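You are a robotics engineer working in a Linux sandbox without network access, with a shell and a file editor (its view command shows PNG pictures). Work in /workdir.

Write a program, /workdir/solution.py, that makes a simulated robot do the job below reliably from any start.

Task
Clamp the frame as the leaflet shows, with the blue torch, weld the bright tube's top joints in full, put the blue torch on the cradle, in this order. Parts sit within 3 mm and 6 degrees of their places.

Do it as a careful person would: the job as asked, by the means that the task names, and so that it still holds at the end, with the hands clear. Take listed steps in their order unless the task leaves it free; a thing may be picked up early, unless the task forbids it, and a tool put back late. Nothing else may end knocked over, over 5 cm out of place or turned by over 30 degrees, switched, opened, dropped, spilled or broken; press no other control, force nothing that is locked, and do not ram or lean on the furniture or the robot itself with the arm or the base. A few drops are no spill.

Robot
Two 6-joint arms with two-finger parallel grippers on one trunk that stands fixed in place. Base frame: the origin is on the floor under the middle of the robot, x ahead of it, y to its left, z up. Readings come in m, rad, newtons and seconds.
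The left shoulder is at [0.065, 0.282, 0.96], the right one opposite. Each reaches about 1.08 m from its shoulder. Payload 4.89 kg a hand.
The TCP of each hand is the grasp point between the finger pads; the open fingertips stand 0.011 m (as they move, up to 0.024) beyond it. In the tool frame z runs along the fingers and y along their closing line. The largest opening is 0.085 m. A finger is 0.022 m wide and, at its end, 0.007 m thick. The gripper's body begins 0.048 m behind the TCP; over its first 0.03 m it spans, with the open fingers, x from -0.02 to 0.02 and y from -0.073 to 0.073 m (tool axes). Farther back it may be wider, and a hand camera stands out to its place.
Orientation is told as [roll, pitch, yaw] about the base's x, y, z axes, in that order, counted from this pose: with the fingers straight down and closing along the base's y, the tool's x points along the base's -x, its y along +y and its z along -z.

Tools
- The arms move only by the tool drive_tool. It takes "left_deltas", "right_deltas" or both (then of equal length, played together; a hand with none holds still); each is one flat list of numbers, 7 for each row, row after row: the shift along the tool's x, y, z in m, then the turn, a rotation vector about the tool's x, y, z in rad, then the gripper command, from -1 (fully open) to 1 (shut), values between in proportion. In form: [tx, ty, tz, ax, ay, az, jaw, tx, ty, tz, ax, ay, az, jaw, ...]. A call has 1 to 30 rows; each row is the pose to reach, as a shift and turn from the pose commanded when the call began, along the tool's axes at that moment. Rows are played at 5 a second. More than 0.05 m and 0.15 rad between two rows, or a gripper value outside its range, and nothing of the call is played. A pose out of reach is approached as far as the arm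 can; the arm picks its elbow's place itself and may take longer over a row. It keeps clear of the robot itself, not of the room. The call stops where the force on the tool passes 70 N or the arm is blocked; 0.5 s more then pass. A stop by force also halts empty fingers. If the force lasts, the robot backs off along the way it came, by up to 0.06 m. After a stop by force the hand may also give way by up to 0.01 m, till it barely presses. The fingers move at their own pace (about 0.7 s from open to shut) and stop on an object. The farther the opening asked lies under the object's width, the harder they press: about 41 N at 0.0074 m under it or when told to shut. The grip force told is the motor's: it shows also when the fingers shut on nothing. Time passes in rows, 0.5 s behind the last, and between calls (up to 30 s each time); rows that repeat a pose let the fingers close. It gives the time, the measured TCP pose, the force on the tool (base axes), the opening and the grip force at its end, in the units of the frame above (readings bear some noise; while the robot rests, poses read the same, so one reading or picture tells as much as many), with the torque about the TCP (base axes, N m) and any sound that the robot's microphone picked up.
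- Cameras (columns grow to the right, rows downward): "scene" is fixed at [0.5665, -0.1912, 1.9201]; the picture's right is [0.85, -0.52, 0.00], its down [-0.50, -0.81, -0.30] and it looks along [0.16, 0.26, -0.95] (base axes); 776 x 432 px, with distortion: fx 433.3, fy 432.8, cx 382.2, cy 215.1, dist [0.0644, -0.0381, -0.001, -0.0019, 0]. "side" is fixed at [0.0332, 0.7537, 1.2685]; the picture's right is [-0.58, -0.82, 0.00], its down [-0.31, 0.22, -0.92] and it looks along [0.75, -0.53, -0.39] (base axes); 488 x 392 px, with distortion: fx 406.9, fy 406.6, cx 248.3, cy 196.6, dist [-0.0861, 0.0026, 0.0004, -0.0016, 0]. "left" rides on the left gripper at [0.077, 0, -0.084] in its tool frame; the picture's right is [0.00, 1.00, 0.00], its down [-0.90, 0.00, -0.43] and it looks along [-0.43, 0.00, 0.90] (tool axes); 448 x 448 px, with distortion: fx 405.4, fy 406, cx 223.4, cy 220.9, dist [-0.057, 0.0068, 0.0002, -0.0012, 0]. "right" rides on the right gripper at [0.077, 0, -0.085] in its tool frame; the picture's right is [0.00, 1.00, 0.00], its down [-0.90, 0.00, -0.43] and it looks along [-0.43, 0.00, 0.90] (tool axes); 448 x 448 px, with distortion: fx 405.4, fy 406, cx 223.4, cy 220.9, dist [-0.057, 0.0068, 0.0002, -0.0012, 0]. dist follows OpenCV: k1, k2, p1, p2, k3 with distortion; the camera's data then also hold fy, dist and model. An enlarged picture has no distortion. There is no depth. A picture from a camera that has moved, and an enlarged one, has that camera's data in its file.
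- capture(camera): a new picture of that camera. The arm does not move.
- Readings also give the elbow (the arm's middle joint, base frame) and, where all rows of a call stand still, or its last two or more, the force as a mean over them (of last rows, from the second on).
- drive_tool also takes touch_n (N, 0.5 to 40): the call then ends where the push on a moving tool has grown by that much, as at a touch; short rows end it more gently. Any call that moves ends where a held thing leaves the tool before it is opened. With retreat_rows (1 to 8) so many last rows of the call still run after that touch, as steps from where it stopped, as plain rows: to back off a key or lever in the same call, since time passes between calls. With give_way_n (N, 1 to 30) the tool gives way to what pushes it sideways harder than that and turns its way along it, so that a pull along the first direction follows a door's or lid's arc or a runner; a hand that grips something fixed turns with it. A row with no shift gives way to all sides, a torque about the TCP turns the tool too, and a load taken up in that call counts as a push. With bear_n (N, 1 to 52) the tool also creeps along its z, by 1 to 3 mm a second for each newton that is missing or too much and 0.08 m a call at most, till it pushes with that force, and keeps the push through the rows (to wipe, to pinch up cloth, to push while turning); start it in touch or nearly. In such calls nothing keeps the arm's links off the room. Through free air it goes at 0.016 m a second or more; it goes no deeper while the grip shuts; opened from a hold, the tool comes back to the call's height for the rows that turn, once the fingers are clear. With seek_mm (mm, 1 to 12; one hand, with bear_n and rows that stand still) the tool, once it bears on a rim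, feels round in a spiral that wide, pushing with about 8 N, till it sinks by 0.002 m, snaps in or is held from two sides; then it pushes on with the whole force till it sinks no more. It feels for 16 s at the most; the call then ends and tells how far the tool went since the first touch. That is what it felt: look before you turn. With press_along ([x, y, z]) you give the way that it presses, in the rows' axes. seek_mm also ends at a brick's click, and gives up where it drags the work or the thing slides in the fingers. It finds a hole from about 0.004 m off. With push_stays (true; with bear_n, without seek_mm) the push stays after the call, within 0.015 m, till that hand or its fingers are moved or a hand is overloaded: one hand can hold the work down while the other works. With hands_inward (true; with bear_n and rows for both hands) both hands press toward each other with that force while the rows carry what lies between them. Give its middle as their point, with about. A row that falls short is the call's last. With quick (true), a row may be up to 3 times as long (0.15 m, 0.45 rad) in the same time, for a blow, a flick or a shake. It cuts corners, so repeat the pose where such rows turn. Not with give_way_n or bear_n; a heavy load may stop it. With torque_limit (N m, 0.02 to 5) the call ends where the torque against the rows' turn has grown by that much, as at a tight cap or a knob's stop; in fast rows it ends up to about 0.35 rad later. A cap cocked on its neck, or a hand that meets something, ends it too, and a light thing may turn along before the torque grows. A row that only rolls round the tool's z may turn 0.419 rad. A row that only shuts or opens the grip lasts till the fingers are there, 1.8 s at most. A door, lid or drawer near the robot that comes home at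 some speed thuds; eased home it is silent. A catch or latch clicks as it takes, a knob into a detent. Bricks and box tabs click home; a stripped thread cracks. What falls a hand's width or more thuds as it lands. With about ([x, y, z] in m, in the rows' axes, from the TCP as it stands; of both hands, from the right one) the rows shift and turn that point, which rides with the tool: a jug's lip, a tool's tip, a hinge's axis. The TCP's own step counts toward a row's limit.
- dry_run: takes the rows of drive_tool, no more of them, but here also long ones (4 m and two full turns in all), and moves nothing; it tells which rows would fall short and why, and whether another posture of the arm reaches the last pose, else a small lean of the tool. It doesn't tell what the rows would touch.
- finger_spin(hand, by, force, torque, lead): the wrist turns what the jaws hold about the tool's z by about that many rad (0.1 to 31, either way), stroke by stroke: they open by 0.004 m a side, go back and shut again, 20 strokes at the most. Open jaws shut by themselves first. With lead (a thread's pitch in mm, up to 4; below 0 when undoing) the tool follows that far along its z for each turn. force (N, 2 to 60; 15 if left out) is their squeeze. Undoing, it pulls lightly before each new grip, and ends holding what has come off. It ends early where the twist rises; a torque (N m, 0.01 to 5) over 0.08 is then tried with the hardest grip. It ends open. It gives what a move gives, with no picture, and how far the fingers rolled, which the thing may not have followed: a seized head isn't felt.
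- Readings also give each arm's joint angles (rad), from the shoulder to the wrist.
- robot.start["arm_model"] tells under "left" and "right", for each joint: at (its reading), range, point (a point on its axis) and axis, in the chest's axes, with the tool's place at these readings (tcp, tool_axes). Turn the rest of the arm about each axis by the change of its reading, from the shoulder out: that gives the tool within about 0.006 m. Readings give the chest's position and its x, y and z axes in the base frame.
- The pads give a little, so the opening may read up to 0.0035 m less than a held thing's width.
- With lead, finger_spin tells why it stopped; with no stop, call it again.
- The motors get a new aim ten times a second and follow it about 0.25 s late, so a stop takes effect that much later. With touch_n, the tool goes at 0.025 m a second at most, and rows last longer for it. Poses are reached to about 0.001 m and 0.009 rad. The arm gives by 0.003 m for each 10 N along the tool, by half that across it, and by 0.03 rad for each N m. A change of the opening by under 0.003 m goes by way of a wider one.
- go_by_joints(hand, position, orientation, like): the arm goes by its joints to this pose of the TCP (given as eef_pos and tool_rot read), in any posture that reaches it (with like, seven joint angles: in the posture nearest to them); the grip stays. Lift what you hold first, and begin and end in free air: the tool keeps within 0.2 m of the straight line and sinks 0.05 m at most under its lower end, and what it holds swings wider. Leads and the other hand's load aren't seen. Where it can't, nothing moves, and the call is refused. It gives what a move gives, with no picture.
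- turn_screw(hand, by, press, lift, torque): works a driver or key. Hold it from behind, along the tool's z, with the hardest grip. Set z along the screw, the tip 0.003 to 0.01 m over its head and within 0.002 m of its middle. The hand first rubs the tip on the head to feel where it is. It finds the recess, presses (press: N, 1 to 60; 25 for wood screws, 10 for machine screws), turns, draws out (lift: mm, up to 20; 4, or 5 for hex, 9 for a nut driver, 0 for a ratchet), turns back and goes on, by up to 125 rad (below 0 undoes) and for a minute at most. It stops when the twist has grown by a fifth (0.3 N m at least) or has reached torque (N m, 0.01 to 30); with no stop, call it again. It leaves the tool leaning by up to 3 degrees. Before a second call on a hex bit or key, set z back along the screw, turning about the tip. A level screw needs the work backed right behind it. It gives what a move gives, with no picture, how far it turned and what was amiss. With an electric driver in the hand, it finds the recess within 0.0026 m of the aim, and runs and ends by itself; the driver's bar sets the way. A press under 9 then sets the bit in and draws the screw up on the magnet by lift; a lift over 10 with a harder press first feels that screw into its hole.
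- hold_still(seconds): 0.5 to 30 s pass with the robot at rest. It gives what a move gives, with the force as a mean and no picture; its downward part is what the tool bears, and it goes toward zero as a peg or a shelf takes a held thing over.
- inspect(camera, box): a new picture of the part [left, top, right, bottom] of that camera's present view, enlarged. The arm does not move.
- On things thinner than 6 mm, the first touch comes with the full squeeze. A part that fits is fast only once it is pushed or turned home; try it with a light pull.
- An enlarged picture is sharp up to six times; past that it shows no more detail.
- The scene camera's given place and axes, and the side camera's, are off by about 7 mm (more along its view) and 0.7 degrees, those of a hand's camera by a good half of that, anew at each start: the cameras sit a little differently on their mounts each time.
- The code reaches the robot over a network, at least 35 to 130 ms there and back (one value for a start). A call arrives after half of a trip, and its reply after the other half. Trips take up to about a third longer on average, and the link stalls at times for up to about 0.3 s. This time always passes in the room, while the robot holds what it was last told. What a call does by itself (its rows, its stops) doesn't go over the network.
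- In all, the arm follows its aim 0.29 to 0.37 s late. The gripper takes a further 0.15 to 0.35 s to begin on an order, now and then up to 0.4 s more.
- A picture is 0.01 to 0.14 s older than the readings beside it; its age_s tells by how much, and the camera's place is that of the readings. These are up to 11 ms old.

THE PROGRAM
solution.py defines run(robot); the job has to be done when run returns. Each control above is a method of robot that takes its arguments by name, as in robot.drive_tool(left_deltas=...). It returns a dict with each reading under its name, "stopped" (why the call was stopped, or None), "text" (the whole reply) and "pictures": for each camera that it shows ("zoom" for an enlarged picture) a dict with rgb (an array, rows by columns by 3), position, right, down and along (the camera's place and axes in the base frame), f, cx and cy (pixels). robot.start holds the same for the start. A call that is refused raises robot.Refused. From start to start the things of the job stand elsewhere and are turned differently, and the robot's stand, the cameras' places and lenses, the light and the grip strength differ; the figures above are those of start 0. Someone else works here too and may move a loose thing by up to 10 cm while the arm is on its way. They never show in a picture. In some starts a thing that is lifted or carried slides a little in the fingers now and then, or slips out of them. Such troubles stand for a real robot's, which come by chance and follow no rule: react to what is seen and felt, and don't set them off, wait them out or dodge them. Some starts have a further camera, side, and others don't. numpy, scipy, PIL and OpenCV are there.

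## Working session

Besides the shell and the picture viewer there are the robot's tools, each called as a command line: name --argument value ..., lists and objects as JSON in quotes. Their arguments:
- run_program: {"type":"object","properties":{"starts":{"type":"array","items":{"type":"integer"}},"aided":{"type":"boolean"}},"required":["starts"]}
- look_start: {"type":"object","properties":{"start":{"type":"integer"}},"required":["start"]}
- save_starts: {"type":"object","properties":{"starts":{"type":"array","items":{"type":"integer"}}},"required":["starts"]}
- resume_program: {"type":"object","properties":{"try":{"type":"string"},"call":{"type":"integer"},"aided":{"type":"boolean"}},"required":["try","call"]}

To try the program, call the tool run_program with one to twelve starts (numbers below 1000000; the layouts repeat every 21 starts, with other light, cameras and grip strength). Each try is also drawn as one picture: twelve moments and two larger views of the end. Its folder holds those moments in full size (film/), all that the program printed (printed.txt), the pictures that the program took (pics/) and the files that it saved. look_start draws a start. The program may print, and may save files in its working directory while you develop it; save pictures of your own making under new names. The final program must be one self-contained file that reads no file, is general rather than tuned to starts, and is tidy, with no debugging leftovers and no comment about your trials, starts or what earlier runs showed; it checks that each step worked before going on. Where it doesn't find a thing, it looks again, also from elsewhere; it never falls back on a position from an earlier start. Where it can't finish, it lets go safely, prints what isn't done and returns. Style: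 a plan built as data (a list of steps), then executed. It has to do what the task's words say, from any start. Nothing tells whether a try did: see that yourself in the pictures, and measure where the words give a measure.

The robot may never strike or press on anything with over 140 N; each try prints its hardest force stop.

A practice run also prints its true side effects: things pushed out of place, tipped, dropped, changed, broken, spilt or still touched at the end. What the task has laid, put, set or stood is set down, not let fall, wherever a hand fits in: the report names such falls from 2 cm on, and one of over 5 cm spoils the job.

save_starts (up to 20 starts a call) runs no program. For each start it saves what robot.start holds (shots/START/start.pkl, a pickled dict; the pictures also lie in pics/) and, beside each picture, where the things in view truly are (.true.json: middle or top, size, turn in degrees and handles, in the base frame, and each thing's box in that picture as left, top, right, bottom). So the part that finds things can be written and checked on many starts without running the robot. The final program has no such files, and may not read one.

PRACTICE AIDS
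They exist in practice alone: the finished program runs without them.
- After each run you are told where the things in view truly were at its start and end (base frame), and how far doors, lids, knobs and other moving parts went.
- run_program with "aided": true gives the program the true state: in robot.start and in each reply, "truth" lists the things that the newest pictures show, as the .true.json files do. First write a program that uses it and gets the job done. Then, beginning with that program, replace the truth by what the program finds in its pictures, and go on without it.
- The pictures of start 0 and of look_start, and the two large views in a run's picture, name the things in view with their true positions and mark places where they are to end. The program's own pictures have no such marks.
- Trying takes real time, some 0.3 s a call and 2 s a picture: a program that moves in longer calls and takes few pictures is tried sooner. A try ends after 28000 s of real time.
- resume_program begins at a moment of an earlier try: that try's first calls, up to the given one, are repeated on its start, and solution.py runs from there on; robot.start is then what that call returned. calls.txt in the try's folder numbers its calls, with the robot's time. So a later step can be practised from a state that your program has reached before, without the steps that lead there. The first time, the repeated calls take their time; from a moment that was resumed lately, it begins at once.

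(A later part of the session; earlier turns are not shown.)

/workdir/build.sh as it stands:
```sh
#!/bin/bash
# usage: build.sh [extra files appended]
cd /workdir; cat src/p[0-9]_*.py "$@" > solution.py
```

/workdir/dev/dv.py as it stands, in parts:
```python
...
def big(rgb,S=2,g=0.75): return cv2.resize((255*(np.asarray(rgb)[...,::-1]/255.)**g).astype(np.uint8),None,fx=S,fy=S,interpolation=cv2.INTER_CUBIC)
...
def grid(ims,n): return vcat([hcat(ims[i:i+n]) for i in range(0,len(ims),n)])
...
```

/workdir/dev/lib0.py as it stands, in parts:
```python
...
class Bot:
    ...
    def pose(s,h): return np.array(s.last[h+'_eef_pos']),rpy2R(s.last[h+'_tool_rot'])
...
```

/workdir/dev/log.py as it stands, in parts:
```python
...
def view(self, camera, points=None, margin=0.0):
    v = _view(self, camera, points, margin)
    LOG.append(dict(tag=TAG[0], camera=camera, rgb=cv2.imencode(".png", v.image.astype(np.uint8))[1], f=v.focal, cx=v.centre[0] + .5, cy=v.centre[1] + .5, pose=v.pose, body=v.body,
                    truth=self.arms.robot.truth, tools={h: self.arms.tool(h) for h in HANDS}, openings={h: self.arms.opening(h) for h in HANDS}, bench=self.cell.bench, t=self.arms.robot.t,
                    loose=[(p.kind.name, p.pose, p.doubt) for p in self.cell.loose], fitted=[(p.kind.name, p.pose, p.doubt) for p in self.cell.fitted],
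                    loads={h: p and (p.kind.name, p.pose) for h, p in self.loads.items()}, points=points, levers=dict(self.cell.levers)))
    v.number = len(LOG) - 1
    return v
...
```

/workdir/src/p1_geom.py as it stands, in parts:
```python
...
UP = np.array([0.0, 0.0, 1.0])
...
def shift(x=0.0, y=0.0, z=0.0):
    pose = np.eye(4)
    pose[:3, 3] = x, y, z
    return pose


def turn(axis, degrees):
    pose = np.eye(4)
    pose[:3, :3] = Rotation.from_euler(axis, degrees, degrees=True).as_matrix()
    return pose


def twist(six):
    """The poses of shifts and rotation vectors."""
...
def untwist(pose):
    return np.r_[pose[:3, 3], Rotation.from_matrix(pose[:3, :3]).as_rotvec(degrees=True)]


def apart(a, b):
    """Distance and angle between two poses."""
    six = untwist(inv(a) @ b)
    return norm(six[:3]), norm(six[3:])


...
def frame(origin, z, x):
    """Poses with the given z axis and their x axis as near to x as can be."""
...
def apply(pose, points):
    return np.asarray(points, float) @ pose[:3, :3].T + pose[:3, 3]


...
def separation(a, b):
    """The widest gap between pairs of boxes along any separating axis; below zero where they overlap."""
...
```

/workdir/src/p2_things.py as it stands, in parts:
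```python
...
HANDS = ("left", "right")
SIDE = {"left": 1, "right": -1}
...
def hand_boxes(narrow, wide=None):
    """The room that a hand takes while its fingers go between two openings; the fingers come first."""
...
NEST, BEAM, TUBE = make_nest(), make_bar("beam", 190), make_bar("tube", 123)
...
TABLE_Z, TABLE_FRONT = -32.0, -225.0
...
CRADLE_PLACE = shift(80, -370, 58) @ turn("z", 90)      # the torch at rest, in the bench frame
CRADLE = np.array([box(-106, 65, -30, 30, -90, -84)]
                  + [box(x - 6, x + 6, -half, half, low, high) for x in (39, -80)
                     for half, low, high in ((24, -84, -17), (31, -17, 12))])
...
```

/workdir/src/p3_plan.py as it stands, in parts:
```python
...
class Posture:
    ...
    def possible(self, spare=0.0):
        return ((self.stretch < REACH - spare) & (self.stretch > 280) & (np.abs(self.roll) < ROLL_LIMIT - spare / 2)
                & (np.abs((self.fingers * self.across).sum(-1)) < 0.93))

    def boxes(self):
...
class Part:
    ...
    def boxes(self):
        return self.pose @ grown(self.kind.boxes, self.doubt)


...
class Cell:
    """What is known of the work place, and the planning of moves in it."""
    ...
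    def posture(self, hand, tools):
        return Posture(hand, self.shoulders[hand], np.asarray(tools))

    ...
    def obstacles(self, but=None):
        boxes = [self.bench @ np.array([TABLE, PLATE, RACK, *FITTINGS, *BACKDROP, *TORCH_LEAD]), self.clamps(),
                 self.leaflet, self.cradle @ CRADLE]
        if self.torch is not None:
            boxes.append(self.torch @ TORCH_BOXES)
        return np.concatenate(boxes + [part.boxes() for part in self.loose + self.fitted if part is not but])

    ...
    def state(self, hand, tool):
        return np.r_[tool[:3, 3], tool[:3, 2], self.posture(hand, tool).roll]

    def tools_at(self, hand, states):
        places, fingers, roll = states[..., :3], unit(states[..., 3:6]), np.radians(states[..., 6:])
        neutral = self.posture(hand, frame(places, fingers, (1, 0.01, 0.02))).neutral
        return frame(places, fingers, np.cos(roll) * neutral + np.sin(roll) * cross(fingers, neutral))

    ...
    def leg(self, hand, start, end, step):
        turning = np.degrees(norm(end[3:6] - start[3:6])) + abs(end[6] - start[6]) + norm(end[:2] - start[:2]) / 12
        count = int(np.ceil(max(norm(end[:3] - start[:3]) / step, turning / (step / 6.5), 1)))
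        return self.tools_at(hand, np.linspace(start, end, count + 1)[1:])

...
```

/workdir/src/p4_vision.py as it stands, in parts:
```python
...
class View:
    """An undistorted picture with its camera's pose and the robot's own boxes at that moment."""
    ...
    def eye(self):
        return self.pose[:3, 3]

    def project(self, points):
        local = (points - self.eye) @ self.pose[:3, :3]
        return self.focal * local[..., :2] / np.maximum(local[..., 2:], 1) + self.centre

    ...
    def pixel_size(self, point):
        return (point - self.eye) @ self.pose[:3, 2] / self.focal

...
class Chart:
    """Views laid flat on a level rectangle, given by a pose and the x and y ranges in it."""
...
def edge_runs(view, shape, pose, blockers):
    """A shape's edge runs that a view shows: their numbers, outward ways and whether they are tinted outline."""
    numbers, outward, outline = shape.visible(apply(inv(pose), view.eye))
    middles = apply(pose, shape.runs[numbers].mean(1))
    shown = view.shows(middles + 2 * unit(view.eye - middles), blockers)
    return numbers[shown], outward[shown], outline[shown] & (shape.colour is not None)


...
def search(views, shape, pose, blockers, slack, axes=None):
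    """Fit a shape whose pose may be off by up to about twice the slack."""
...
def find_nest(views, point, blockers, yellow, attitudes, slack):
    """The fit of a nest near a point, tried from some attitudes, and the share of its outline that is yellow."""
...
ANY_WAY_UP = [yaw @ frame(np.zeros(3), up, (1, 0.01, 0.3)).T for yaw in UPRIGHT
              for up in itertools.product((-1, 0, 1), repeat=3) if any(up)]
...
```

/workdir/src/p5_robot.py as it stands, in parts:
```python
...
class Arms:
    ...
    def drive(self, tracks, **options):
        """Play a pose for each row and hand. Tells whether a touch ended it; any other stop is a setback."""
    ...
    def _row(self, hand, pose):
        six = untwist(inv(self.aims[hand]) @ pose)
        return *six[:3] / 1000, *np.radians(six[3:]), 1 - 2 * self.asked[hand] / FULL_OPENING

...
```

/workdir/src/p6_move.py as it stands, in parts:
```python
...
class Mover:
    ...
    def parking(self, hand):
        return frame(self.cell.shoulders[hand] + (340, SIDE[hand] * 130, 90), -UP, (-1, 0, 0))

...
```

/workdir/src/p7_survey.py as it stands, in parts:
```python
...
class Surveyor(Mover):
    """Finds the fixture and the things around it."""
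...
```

View /workdir/runs/009_start6/film.png

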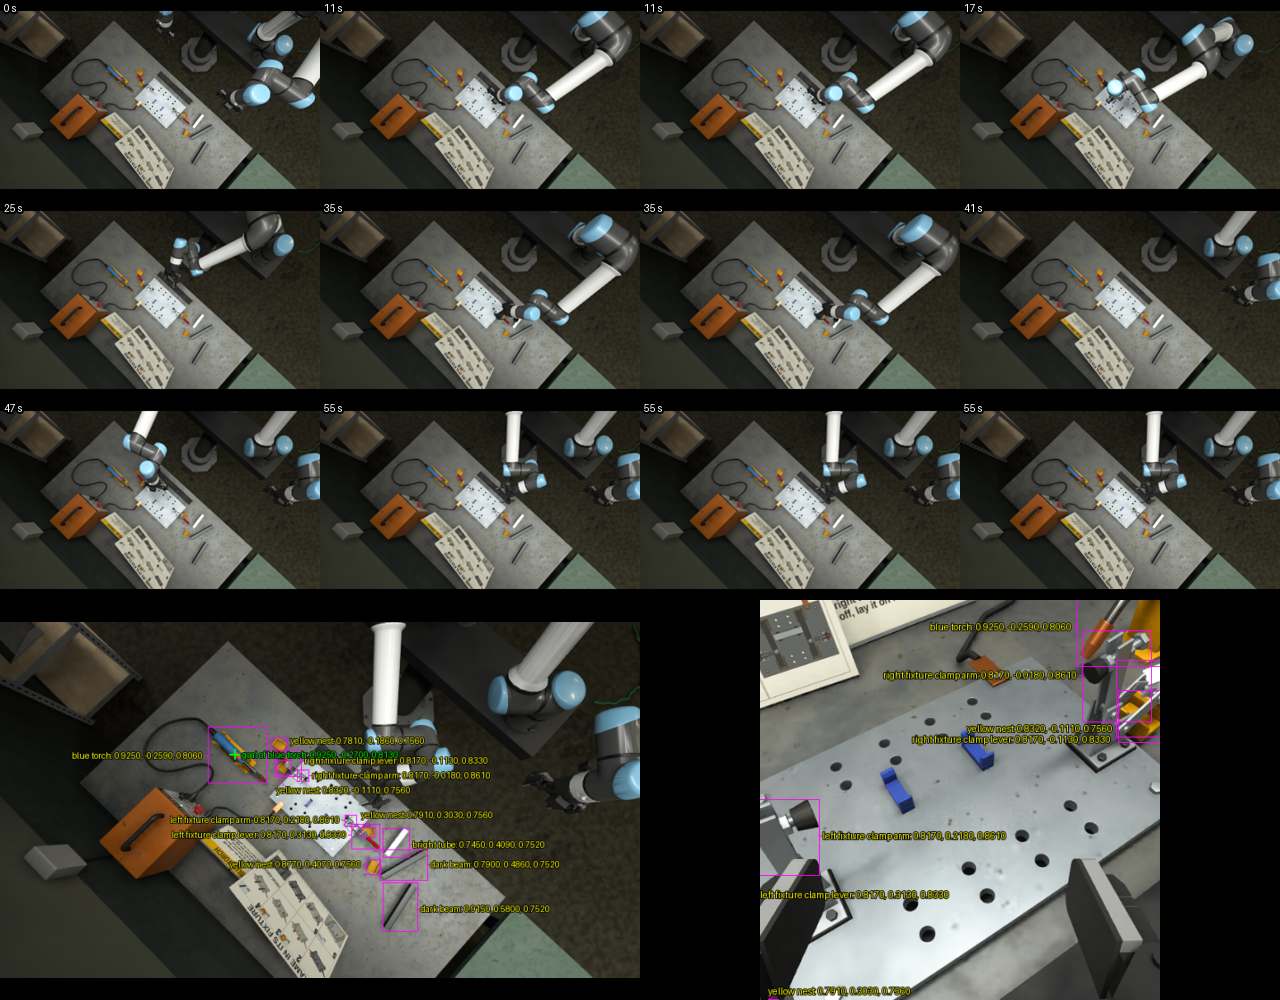

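```bash
cd /workdir; cat > dev/c2.py <<'EOF'
def run(robot):
    job = Surveyor(robot); cell = job.cell; rng = np.random.default_rng(int(abs(robot.start["left_eef_pos"][0]) * 1e4)); out = []
    tracks = {hand: cell.leg(hand, cell.state(hand, job.arms.aims[hand]), cell.state(hand, job.parking(hand)), 44) for hand in HANDS}
    rows = max(map(len, tracks.values())) + 1
    job.arms.drive({hand: [*track, *[track[-1]] * rows][:rows] for hand, track in tracks.items()})
    t0 = time.time()
    while time.time() - t0 < 150:
        hand = HANDS[len(out) % 2]
        lean, tw = np.radians(rng.uniform(25, 68)), rng.uniform(0, 6.283)
        st = np.r_[rng.uniform(550, 1050), SIDE[hand] * rng.uniform(-250, 600), rng.uniform(760, 1050), np.sin(lean) * np.cos(tw), np.sin(lean) * np.sin(tw), -np.cos(lean), rng.uniform(-172, 172)]
        tool = cell.tools_at(hand, st)
        if not cell.posture(hand, tool).possible(): continue
        poses = cell.tools_at(hand, np.linspace(cell.state(hand, job.arms.aims[hand]), st, 13)[1:])
        if not cell.posture(hand, poses).possible().all(): continue
        try: text = robot.dry_run(**{hand + "_deltas": [float(v) for p in poses for v in job.arms._row(hand, p)]})["text"]
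        except robot.Refused as e: text = "REFUSED " + str(e)
        out.append((hand, poses, text))
    pickle.dump(out, open("dry.pkl", "wb")); print(len(out), out[0][2])
EOF
./build.sh dev/log.py dev/c2.py
cat >> dev/dv.py <<'EOF'
def loadlog(run):
    L=pickle.load(open(glob.glob(f'runs/{run}/log.pkl')[0],'rb'))
    for e in L:
        e['rgb']=cv2.imdecode(e['rgb'],1); e['view']=View(e,e['pose'],e['body'])
    return L
def true_pose(t):
    T = shift(*np.array(t["centre"]) * 1000)
    if t["name"] == "yellow nest": return T @ turn("z", t["yaw"] - 90) @ shift(-2.95, 0, -4.5), NEST
    return T @ shift(z=0.5) @ turn("z", t["yaw"]), BEAM if t["name"] == "dark beam" else TUBE
def truths(L):
    seen={}
    for e in L:
        for t in e["truth"] or []:
            if t["name"] in ("yellow nest", "dark beam", "bright tube"): seen[tuple(t["centre"])] = t
    return sorted(seen.values(),key=lambda t:t['centre'][1])
def draw_shape(im,view,shape,pose,S=2,col=(0,255,0),blockers=()):
    n,o,t=edge_runs(view,shape,pose,blockers)
    for p in ((view.project(apply(pose,shape.runs[n][:,::2].reshape(-1,3)))+.5)*S-.5): cv2.circle(im,tuple((p*16).astype(int).tolist()),10,col,-1,cv2.LINE_AA,4)
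def mkcell(bench):
    c=Cell({'left':np.array([60,420,960.]),'right':np.array([60,-420,960.])}); c.bench=bench; c.cradle=c.torch=bench@CRADLE_PLACE; return c
EOF
cat > dev/t_ch.py <<'EOF'
exec(open('dev/dv.py').read())
ims=[]
for run in sys.argv[1:]:
    L=loadlog(run); V=[e for e in L if e['tag']=='survey'][:3]
    ch=Chart([e['view'] for e in V],V[0]['bench']@shift(z=TABLE_Z),(-240,400),(-560,640),1.3)
    im=big(ch.image*(0.4+0.6*ch.valid[...,None]),1); ims.append(im[::-1]); print(run,[e['view'].pixel_size(V[0]['bench'][:3,3]).round(2) for e in V])
cv2.imwrite('m1.png',grid(ims,4))
EOF
python3 dev/t_ch.py 009_start0 009_start2 009_start4
```

```text
009_start0 [np.float64(1.42), np.float64(1.22), np.float64(1.05)]
009_start2 [np.float64(1.42), np.float64(1.34), np.float64(1.26)]
009_start4 [np.float64(1.09), np.float64(1.1), np.float64(1.09)]
```

run_program --starts '[0,1]'

```text
start 0: the program ran to its end; ended at 51 s after 516 calls; force stops 0; side effects: none; picture: runs/010_start0/film.png
truly, at the start (base frame, m): yellow nest middle [0.671, 0.374, 0.756], turned -94.0 degrees; yellow nest middle [0.637, 0.136, 0.754], turned 10.0 degrees; yellow nest middle [0.684, 0.306, 0.756], turned -89.0 degrees; yellow nest middle [0.771, -0.178, 0.756], turned -105.0 degrees; dark beam middle [0.833, 0.452, 0.752], turned 153.0 degrees; dark beam middle [0.915, 0.582, 0.752], turned -172.0 degrees; bright tube middle [0.677, 0.494, 0.752], turned 114.0 degrees; blue torch middle [0.925, -0.259, 0.806], turned -90.0 degrees; cradle top [0.925, -0.27, 0.813], turned -90.0 degrees; right fixture clamp lever middle [0.817, -0.113, 0.833], turned to 60.0 degrees (shut 0.0, open 60.0); right fixture clamp arm middle [0.817, -0.018, 0.861],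 turned to 80.0 degrees (shut -2.0, open 82.0); left fixture clamp arm middle [0.817, 0.218, 0.861], turned to 80.0 degrees (shut -2.0, open 82.0); left fixture clamp lever middle [0.817, 0.313, 0.833], turned to 60.0 degrees (shut 0.0, open 60.0); blue torch trigger middle [0.925, -0.24, 0.853], slid to -0.0 (shut 0.0, open 0.005)
truly, at the end (base frame, m): yellow nest middle [0.671, 0.374, 0.756], turned -94.0 degrees; yellow nest middle [0.637, 0.136, 0.754], turned 10.0 degrees; yellow nest middle [0.684, 0.306, 0.756], turned -89.0 degrees; yellow nest middle [0.771, -0.178, 0.756], turned -105.0 degrees; dark beam middle [0.833, 0.452, 0.752], turned 153.0 degrees; dark beam middle [0.915, 0.582, 0.752], turned -172.0 degrees; bright tube middle [0.677, 0.494, 0.752], turned 114.0 degrees; blue torch middle [0.925, -0.259, 0.806], turned -90.0 degrees; cradle top [0.925, -0.27, 0.813], turned -90.0 degrees
truly, parts that move: right fixture clamp lever turns from 0 (shut) to 60 (open) degrees: 60 at the start, 60 to 60 on the way, 60 at the end; right fixture clamp arm turns from -2 (shut) to 82 (open) degrees: 80 at the start, 80 to 80 on the way, 80 at the end; left fixture clamp arm turns from -2 (shut) to 82 (open) degrees: 80 at the start, 80 to 80 on the way, 80 at the end; left fixture clamp lever turns from 0 (shut) to 60 (open) degrees: 60 at the start, 60 to 60 on the way, 60 at the end; blue torch trigger slides from 0 (shut) to 5 (open) mm: -0 at the start, -0 to -0 on the way, -0 at the end
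515 every row is in reach

start 1: the program ran to its end; ended at 62 s after 476 calls; force stops 0; side effects: none; picture: runs/010_start1/film.png
truly, at the start (base frame, m): yellow nest middle [0.695, 0.396, 0.756], turned -89.0 degrees; yellow nest middle [0.639, 0.084, 0.757], turned 57.0 degrees; yellow nest middle [0.712, -0.031, 0.756], turned 0.0 degrees; yellow nest middle [0.743, -0.314, 0.756], turned -1.0 degrees; dark beam middle [0.928, 0.328, 0.752], turned 160.0 degrees; dark beam middle [0.905, 0.523, 0.752], turned 135.0 degrees; bright tube middle [0.739, 0.291, 0.752], turned 122.0 degrees; blue torch middle [0.925, -0.309, 0.806], turned -90.0 degrees; cradle top [0.925, -0.32, 0.813], turned -90.0 degrees; left fixture clamp arm middle [0.817, 0.168, 0.861], turned to 80.0 degrees (shut -2.0, open 82.0); left fixture clamp lever middle [0.817, 0.263, 0.833], turned to 60.0 degrees (shut 0.0, open 60.0); right fixture clamp lever middle [0.817, -0.163, 0.833], turned to 60.0 degrees (shut 0.0, open 60.0); right fixture clamp arm middle [0.817, -0.068, 0.861], turned to 80.0 degrees (shut -2.0, open 82.0); blue torch trigger middle [0.925, -0.29, 0.853], slid to -0.0 (shut 0.0, open 0.005)
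truly, at the end (base frame, m): yellow nest middle [0.695, 0.396, 0.756], turned -89.0 degrees; yellow nest middle [0.639, 0.084, 0.757], turned 57.0 degrees; yellow nest middle [0.712, -0.031, 0.756], turned 0.0 degrees; yellow nest middle [0.743, -0.314, 0.756], turned -1.0 degrees; dark beam middle [0.928, 0.328, 0.752], turned 160.0 degrees; dark beam middle [0.905, 0.523, 0.752], turned 135.0 degrees; bright tube middle [0.739, 0.291, 0.752], turned 122.0 degrees; blue torch middle [0.925, -0.309, 0.806], turned -90.0 degrees; cradle top [0.925, -0.32, 0.813], turned -90.0 degrees
truly, parts that move: left fixture clamp arm turns from -2 (shut) to 82 (open) degrees: 80 at the start, 80 to 80 on the way, 80 at the end; left fixture clamp lever turns from 0 (shut) to 60 (open) degrees: 60 at the start, 60 to 60 on the way, 60 at the end; right fixture clamp lever turns from 0 (shut) to 60 (open) degrees: 60 at the start, 60 to 60 on the way, 60 at the end; right fixture clamp arm turns from -2 (shut) to 82 (open) degrees: 80 at the start, 80 to 80 on the way, 80 at the end; blue torch trigger slides from 0 (shut) to 5 (open) mm: -0 at the start, -0 to -0 on the way, -0 at the end
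475 every row is in reach
```

View /workdir/m1.png

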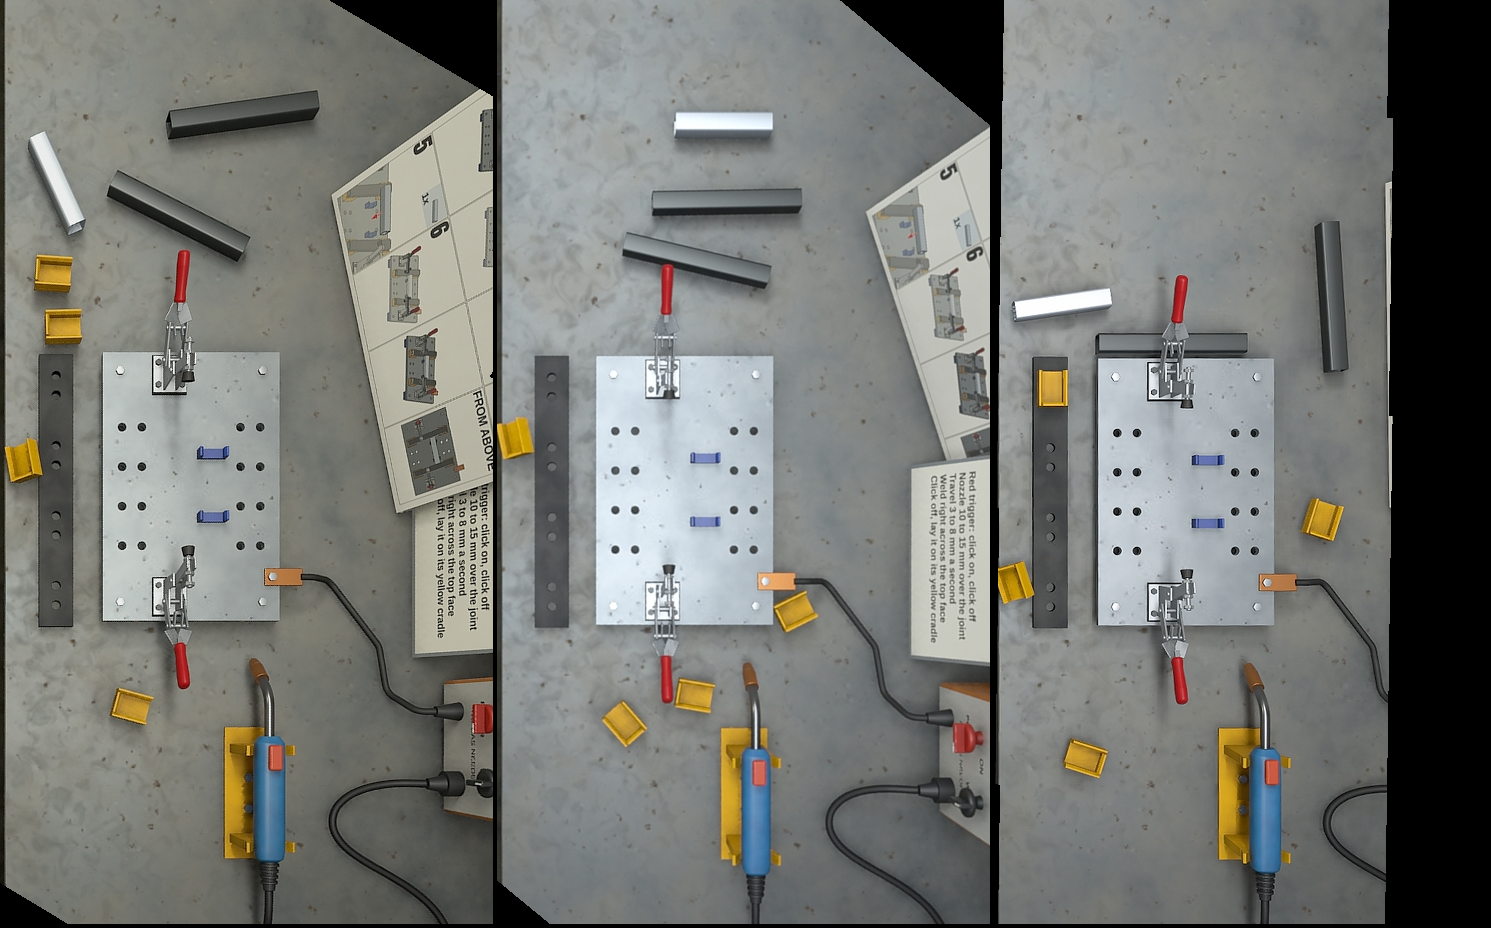

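```bash
cd /workdir; cat > dev/t_dry.py <<'EOF'
exec(open('dev/dv.py').read())
import re,collections
D=sum((pickle.load(open(f,'rb')) for f in glob.glob('runs/010_*/dry.pkl')),[])
c=mkcell(np.eye(4)); rows=[]; why=collections.Counter()
for hand,poses,text in D:
    m=re.search(r'row (\d+): ([^;]*)',text)
    if 'every row' in text: rows.append((hand,poses[-1],0,'')); continue
    why[m.group(2) if m else text[:80]]+=1
    if why.total()<6: print(text)
    m2=re.search(r'rows? (\d+)',text); k=int(m2.group(1))-1
    rows.append((hand,poses[k],1,m.group(2) if m else ''))
    if k: rows.append((hand,poses[k-1],0,''))
print(why,len(rows))
pickle.dump(rows,open('dev/dry_rows.pkl','wb'))
for hand,T,bad,w in rows:
    if bad:
        P=c.posture(hand,T); B=P.boxes(); H=T@hand_boxes(85)
        s=[separation(H[[k]*2],B[1:3]).round(0) for k in (8,12)]
        print(hand,T[:3,3],'across %.2f roll %.0f stretch %.0f'%(SIDE[hand]*P.fingers@P.across,P.roll,P.stretch),s,w)
EOF
python3 dev/t_dry.py | head -120
```

```text
right hand would fall short: row 11, 12 (row 11: joint 6 at its end (1 is at the shoulder); short by 0.004 m and 0.471 rad; another posture of the arm reaches the last pose)
left hand would fall short: row 12 (row 12: the arm would meet the robot's body; short by 0.024 m and 0.07 rad; no clear posture reaches the last pose from here; it does with the tool turned by [-0.244, -0.07, -0.087] rad about the base axes)
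left hand would fall short: row 11, 12 (row 11: joint 6 at its end (1 is at the shoulder); short by 0.002 m and 0.593 rad; another posture of the arm reaches the last pose)
left hand would fall short: row 12 (row 12: the arm would meet the robot's body; short by 0.013 m and 0.035 rad; no clear posture reaches the last pose from here; it does with the tool turned by [-0.122, -0.052, -0.227] rad about the base axes)
right hand would fall short: row 11, 12 (row 11: joint 6 at its end (1 is at the shoulder); short by 0.003 m and 0.628 rad; another posture of the arm reaches the last pose)
Counter({'joint 6 at its end (1 is at the shoulder)': 36, "the arm would meet the robot's body": 9, 'joint 3 at its end (1 is at the shoulder)': 1}) 1036
right [ 672.5 -295.   850. ] across 0.52 roll -158 stretch 747 [array([55., 51.]), array([107., 124.])] joint 6 at its end (1 is at the shoulder)
left [588.3 458.6 792.5] across 0.87 roll -40 stretch 462 [array([-0., -9.]), array([33., 44.])] the arm would meet the robot's body
left [ 628.5  583.1 1003.1] across -0.58 roll -146 stretch 552 [array([148.,  92.]), array([200.,  92.])] joint 6 at its end (1 is at the shoulder)
left [595.6 159.5 891.4] across 0.85 roll -61 stretch 465 [array([-4., -2.]), array([64., 44.])] the arm would meet the robot's body
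right [ 709.4 -416.5  793.6] across -0.79 roll 132 stretch 574 [array([192.,  91.]), array([228., 103.])] joint 6 at its end (1 is at the shoulder)
right [ 596.3 -553.4  860.4] across -0.64 roll 126 stretch 547 [array([174.,  78.]), array([211., 107.])] joint 6 at its end (1 is at the shoulder)
right [551.5 211.4 835.6] across 0.18 roll -145 stretch 561 [array([79., 76.]), array([ 94., 132.])] joint 6 at its end (1 is at the shoulder)
left [547.1  21.3 942.7] across 0.73 roll 133 stretch 605 [array([ 6., 21.]), array([82., 70.])] joint 6 at its end (1 is at the shoulder)
right [ 613.8 -162.2  761. ] across 0.25 roll -160 stretch 697 [array([83., 83.]), array([ 92., 137.])] joint 6 at its end (1 is at the shoulder)
right [ 624.2 -100.2  800. ] across 0.47 roll -150 stretch 628 [array([42., 67.]), array([110.,  84.])] joint 6 at its end (1 is at the shoulder)
left [660.2  98.1 981.7] across 0.52 roll 153 stretch 662 [array([39., 54.]), array([102.,  92.])] joint 6 at its end (1 is at the shoulder)
left [776.5  98.  996.5] across 0.58 roll 171 stretch 645 [array([53., 48.]), array([119., 131.])] joint 6 at its end (1 is at the shoulder)
left [ 861.2  545.6 1021.7] across 0.33 roll -164 stretch 615 [array([ 94., 102.]), array([132., 153.])] joint 6 at its end (1 is at the shoulder)
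left [585.1   9.1 865.8] across 0.58 roll 155 stretch 568 [array([43., 38.]), array([110., 103.])] joint 6 at its end (1 is at the shoulder)
left [582.6 418.  796.3] across -0.43 roll -151 stretch 495 [array([135.,  96.]), array([195., 114.])] joint 6 at its end (1 is at the shoulder)
right [ 557.  -225.8  793.6] across 0.57 roll -148 stretch 590 [array([35., 52.]), array([ 90., 103.])] joint 6 at its end (1 is at the shoulder)
right [ 714.3 -158.5  882.3] across 0.86 roll 48 stretch 555 [array([-14.,   4.]), array([48., 40.])] the arm would meet the robot's body
left [618.7 -84.1 909.2] across 0.86 roll -53 stretch 639 [array([ 4., -8.]), array([49., 42.])] the arm would meet the robot's body
right [608.7 -40.  914.5] across 0.85 roll -116 stretch 598 [array([ 1., -3.]), array([54., 56.])] the arm would meet the robot's body
left [ 562.1   94.9 1011.6] across 0.45 roll 168 stretch 366 [array([55., 73.]), array([131., 113.])] joint 6 at its end (1 is at the shoulder)
right [569.9 176.7 817.6] across 0.62 roll -140 stretch 697 [array([24., 34.]), array([97., 86.])] joint 6 at its end (1 is at the shoulder)
left [977.8  57.5 812.9] across -0.88 roll 170 stretch 783 [array([201.,  98.]), array([201., 131.])] joint 3 at its end (1 is at the shoulder)
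right [ 550.3 -586.1  941.7] across -0.72 roll 134 stretch 405 [array([191.,  89.]), array([226., 104.])] joint 6 at its end (1 is at the shoulder)
left [975.3 415.1 773.1] across -0.63 roll -170 stretch 709 [array([177.,  83.]), array([193., 139.])] joint 6 at its end (1 is at the shoulder)
left [ 662.2 -119.2  914.2] across 0.70 roll 142 stretch 689 [array([23., 19.]), array([91., 97.])] joint 6 at its end (1 is at the shoulder)
left [ 710.  -177.5  800.9] across 0.23 roll 160 stretch 639 [array([63., 92.]), array([129., 126.])] joint 6 at its end (1 is at the shoulder)
right [570.6 -82.  905.7] across 0.34 roll -152 stretch 662 [array([72., 81.]), array([ 87., 112.])] joint 6 at its end (1 is at the shoulder)
left [572.2 349.3 878.3] across 0.86 roll -54 stretch 417 [array([-1., -8.]), array([57., 51.])] the arm would meet the robot's body
left [605.4 130.4 974.7] across 0.53 roll 144 stretch 723 [array([54., 54.]), array([ 90., 105.])] joint 6 at its end (1 is at the shoulder)
right [ 605.4 -160.9  924.1] across 0.71 roll -154 stretch 574 [array([15., 27.]), array([105.,  89.])] joint 6 at its end (1 is at the shoulder)
right [626.9  50.2 872.6] across 0.67 roll -164 stretch 543 [array([15., 43.]), array([106., 114.])] joint 6 at its end (1 is at the shoulder)
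right [704.2  18.8 985.5] across 0.57 roll -166 stretch 603 [array([50., 52.]), array([ 90., 128.])] joint 6 at its end (1 is at the shoulder)
right [ 737.8 -223.2  798.6] across 0.68 roll -161 stretch 700 [array([13., 37.]), array([101.,  89.])] joint 6 at its end (1 is at the shoulder)
right [ 540.9 -583.9  939.6] across -0.48 roll 133 stretch 554 [array([167.,  79.]), array([174., 113.])] joint 6 at its end (1 is at the shoulder)
left [ 744.8  384.3 1000.7] across -0.52 roll -160 stretch 660 [array([150.,  96.]), array([152.,  96.])] joint 6 at its end (1 is at the shoulder)
left [ 571.9 -108.6  864.6] across 0.15 roll 156 stretch 479 [array([69., 93.]), array([131., 135.])] joint 6 at its end (1 is at the shoulder)
left [894.  496.  801.9] across 0.84 roll -45 stretch 688 [array([-8.,  9.]), array([49., 41.])] the arm would meet the robot's body
left [ 604.4  125.2 1024.4] across 0.89 roll 157 stretch 509 [array([-7.,  9.]), array([ 77., 102.])] the arm would meet the robot's body
left [870.4 509.7 819.6] across -0.83 roll -164 stretch 617 [array([203.,  86.]), array([206., 135.])] joint 6 at its end (1 is at the shoulder)
right [ 842.2 -550.3  905.9] across -0.48 roll 156 stretch 718 [array([138.,  92.]), array([177.,  94.])] joint 6 at its end (1 is at the shoulder)
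left [894.5 138.  976.6] across 0.84 roll -72 stretch 730 [array([7., 9.]), array([75., 65.])] the arm would meet the robot's body
left [672.9 -34.  799.2] across 0.42 roll 159 stretch 538 [array([44., 72.]), array([124., 123.])] joint 6 at its end (1 is at the shoulder)
left [850.4 234.6 942.6] across 0.71 roll 168 stretch 707 [array([32., 25.]), array([116., 115.])] joint 6 at its end (1 is at the shoulder)
left [860.3 563.2 933.2] across -0.46 roll -169 stretch 545 [array([131., 102.]), array([162., 128.])] joint 6 at its end (1 is at the shoulder)
right [ 931.1 -556.1  908.9] across 0.65 roll 154 stretch 674 [array([59., 74.]), array([119., 133.])] joint 6 at its end (1 is at the shoulder)
right [ 567.4 -212.1  874.9] across 0.71 roll -146 stretch 578 [array([11., 33.]), array([88., 79.])] joint 6 at its end (1 is at the shoulder)
```

```bash
cd /workdir; cat > dev/t_dry2.py <<'EOF'
exec(open('dev/dv.py').read())
rows=pickle.load(open('dev/dry_rows.pkl','rb')); c=mkcell(np.eye(4)); P0=frame(np.zeros(3),-UP,(-1,0,0))
print(sorted(round(apart(P0,T)[1]) for h,T,b,w in rows if 'joint 6' in w))
ok=np.array([[SIDE[h]*c.posture(h,T).fingers@c.posture(h,T).across,c.posture(h,T).roll] for h,T,b,w in rows if not b])
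print(np.sort(ok[:,1])[[0,1,2,3,-4,-3,-2,-1]], np.sort(ok[:,0])[-40:]*100)
EOF
python3 dev/t_dry2.py
cat > dev/t_ex.py <<'EOF'
exec(open('dev/dv.py').read())
ims=[]
for run in sys.argv[1:]:
    L=loadlog(run); T=truths(L); c=mkcell(L[-1]['bench']); c.loose=[Part(*true_pose(t)[::-1],1.0) for t in T]
    rng=np.random.default_rng(0)
    for k,(t,part) in enumerate(zip(T,c.loose)):
        V=[e['view'] for e in L if e['tag']=='exam%d'%k]; bl=c.obstacles(but=part)[1:]; t0=time.time()
        if part.kind is NEST:
            yellow=np.concatenate([c.cradle@CRADLE]+[p.boxes() for p in c.loose if p is not part and p.kind is NEST])
            f,m=find_nest(V,part.centre+rng.normal(0,3,3),bl,yellow,ANY_WAY_UP,(6,6,6,15,15,15))
        else:
            f=search(V,part.kind.shape,part.pose@twist([3,2,0,0,0,2]),bl,(4,3,1,0.5,0.5,2),part.pose); m=0
        d=untwist(inv(part.pose)@f.pose)
        print(run,k,part.kind.name,'tilt',t['tilt'],'err',d,'z %.1f'%(f.pose[2,3]-c.bench[2,3]),'sup %.2f len %.0f merit %.2f'%(f.support,f.length,m),(f.spread*10).round(),'%.1fs'%(time.time()-t0))
        for v in V:
            im=big(v.image,1); draw_shape(im,v,part.kind.shape,f.pose,1,blockers=bl); ims.append(cv2.resize(im,None,fx=.6,fy=.6,interpolation=cv2.INTER_AREA))
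cv2.imwrite('m1.png',grid(ims,7))
EOF
python3 dev/t_ex.py 009_start0 009_start2 009_start4
```

```text
[165, 166, 167, 168, 169, 171, 171, 171, 171, 172, 172, 172, 172, 173, 173, 174, 174, 174, 175, 175, 176, 176, 177, 177, 177, 177, 177, 177, 177, 178, 178, 179, 179, 179, 179, 179]
[-170.7 -170.7 -170.5 -170.2  168.9  169.   169.1  171.1] [77.2 77.2 77.8 78.6 78.8 78.8 78.8 79.8 79.9 80.1 80.1 80.2 80.9 80.9 80.9 81.3 81.7 82.2 82.2 82.4 83.1 83.7 83.8 83.8 84.  84.  84.2 84.3 84.4 84.8 84.8 85.3 85.5 85.6 85.6 85.6 86.  87.1 87.7
 88.1]
009_start0 0 nest tilt 0 err [-0.4  0.1 -0.8  0.3 -0.1 -0.2] z -20.8 sup 0.86 len 1191 merit 1.02 [1. 0. 1. 2. 2. 1.] 9.0s
009_start0 1 nest tilt 36 err [-0.4  2.6  0.7 36.1 -0.   0.3] z -21.4 sup 0.82 len 1238 merit 1.20 [1. 0. 1. 3. 3. 2.] 7.6s
009_start0 2 nest tilt 0 err [ 0.2 -0.4 -0.6 -0.  -0.1  0.3] z -20.7 sup 0.88 len 1222 merit 1.13 [1. 0. 1. 2. 2. 1.] 7.4s
009_start0 3 nest tilt 0 err [-0.4  0.1 -0.8 -0.   0.   0.1] z -20.8 sup 0.88 len 1195 merit 1.09 [1. 0. 1. 2. 2. 1.] 8.2s
009_start0 4 beam tilt 0 err [ 0.1  0.3 -0.9  1.2 -0.2  0.2] z -20.0 sup 0.74 len 951 merit 0.00 [1. 0. 1. 3. 1. 0.] 4.2s
009_start0 5 tube tilt 0 err [-0.3  0.3 -0.6 -0.4 -0.   0.3] z -19.7 sup 0.81 len 683 merit 0.00 [1. 1. 1. 3. 2. 1.] 0.5s
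009_start0 6 beam tilt 0 err [-0.2 -0.  -1.2 -1.  -0.1 -0.2] z -20.3 sup 0.69 len 998 merit 0.00 [1. 1. 1. 4. 1. 1.] 4.9s
009_start2 0 nest tilt 0 err [ 0.7  0.2 -0.9  0.1 -0.1  0.3] z -21.1 sup 0.90 len 1228 merit 1.08 [1. 0. 1. 2. 2. 1.] 8.5s
009_start2 1 nest tilt 0 err [ 0.4  0.4 -0.6  0.2 -0.2  0.4] z -20.7 sup 0.89 len 1164 merit 1.04 [1. 0. 1. 2. 2. 1.] 8.1s
009_start2 2 nest tilt 0 err [-0.5  0.3 -0.7  0.  -0.3  0.4] z -20.9 sup 0.86 len 1162 merit 1.10 [1. 1. 1. 2. 2. 1.] 8.6s
009_start2 3 nest tilt 36 err [-0.2  2.8  1.  36.5 -0.4 -0.4] z -21.2 sup 0.82 len 1256 merit 1.18 [0. 1. 1. 3. 2. 1.] 7.9s
009_start2 4 beam tilt 0 err [-0.2  0.1 -1.2  2.1 -0.  -0.2] z -20.4 sup 0.79 len 955 merit 0.00 [1. 0. 1. 3. 1. 0.] 4.3s
009_start2 5 beam tilt 0 err [ 0.2 -0.  -1.  -0.9  0.2 -0. ] z -20.2 sup 0.74 len 999 merit 0.00 [1. 1. 1. 3. 1. 0.] 4.1s
009_start2 6 tube tilt 0 err [ 0.4 -0.1 -1.  -0.6 -0.3 -0.4] z -20.2 sup 0.72 len 731 merit 0.00 [1. 1. 1. 4. 2. 1.] 0.5s
009_start4 0 nest tilt 0 err [-0.2 -0.8 -0.7 -0.2 -0.5  0.5] z -21.0 sup 0.84 len 1300 merit 1.20 [0. 0. 1. 2. 3. 1.] 8.1s
009_start4 1 nest tilt 36 err [  0.4  -2.4   0.4 -36.1  -0.4  -0.4] z -21.9 sup 0.78 len 1261 merit 1.19 [0. 1. 1. 3. 2. 2.] 8.8s
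009_start4 2 nest tilt 0 err [ 0.2  0.9 -0.9 -0.  -0.9  0. ] z -21.1 sup 0.74 len 1148 merit 1.17 [1. 1. 1. 2. 2. 2.] 8.5s
009_start4 3 nest tilt 0 err [-0.4  0.1  0.2  0.2 -0.1  0.2] z -19.1 sup 0.91 len 1210 merit 1.17 [0. 0. 1. 2. 2. 1.] 8.3s
009_start4 4 beam tilt 0 err [ 0.5  1.6 -2.1  1.6  1.1  0.8] z -21.4 sup 0.77 len 838 merit 0.00 [1. 1. 1. 4. 1. 1.] 3.4s
009_start4 5 tube tilt 0 err [-0.  -0.  -0.3  1.2  0.1  0.2] z -19.5 sup 0.78 len 731 merit 0.00 [1. 1. 2. 3. 2. 1.] 0.5s
009_start4 6 beam tilt 0 err [ 0.4 -0.6  0.1  0.6  0.3 -0.5] z -19.2 sup 0.68 len 999 merit 0.00 [1. 1. 1. 4. 1. 1.] 5.0s
```

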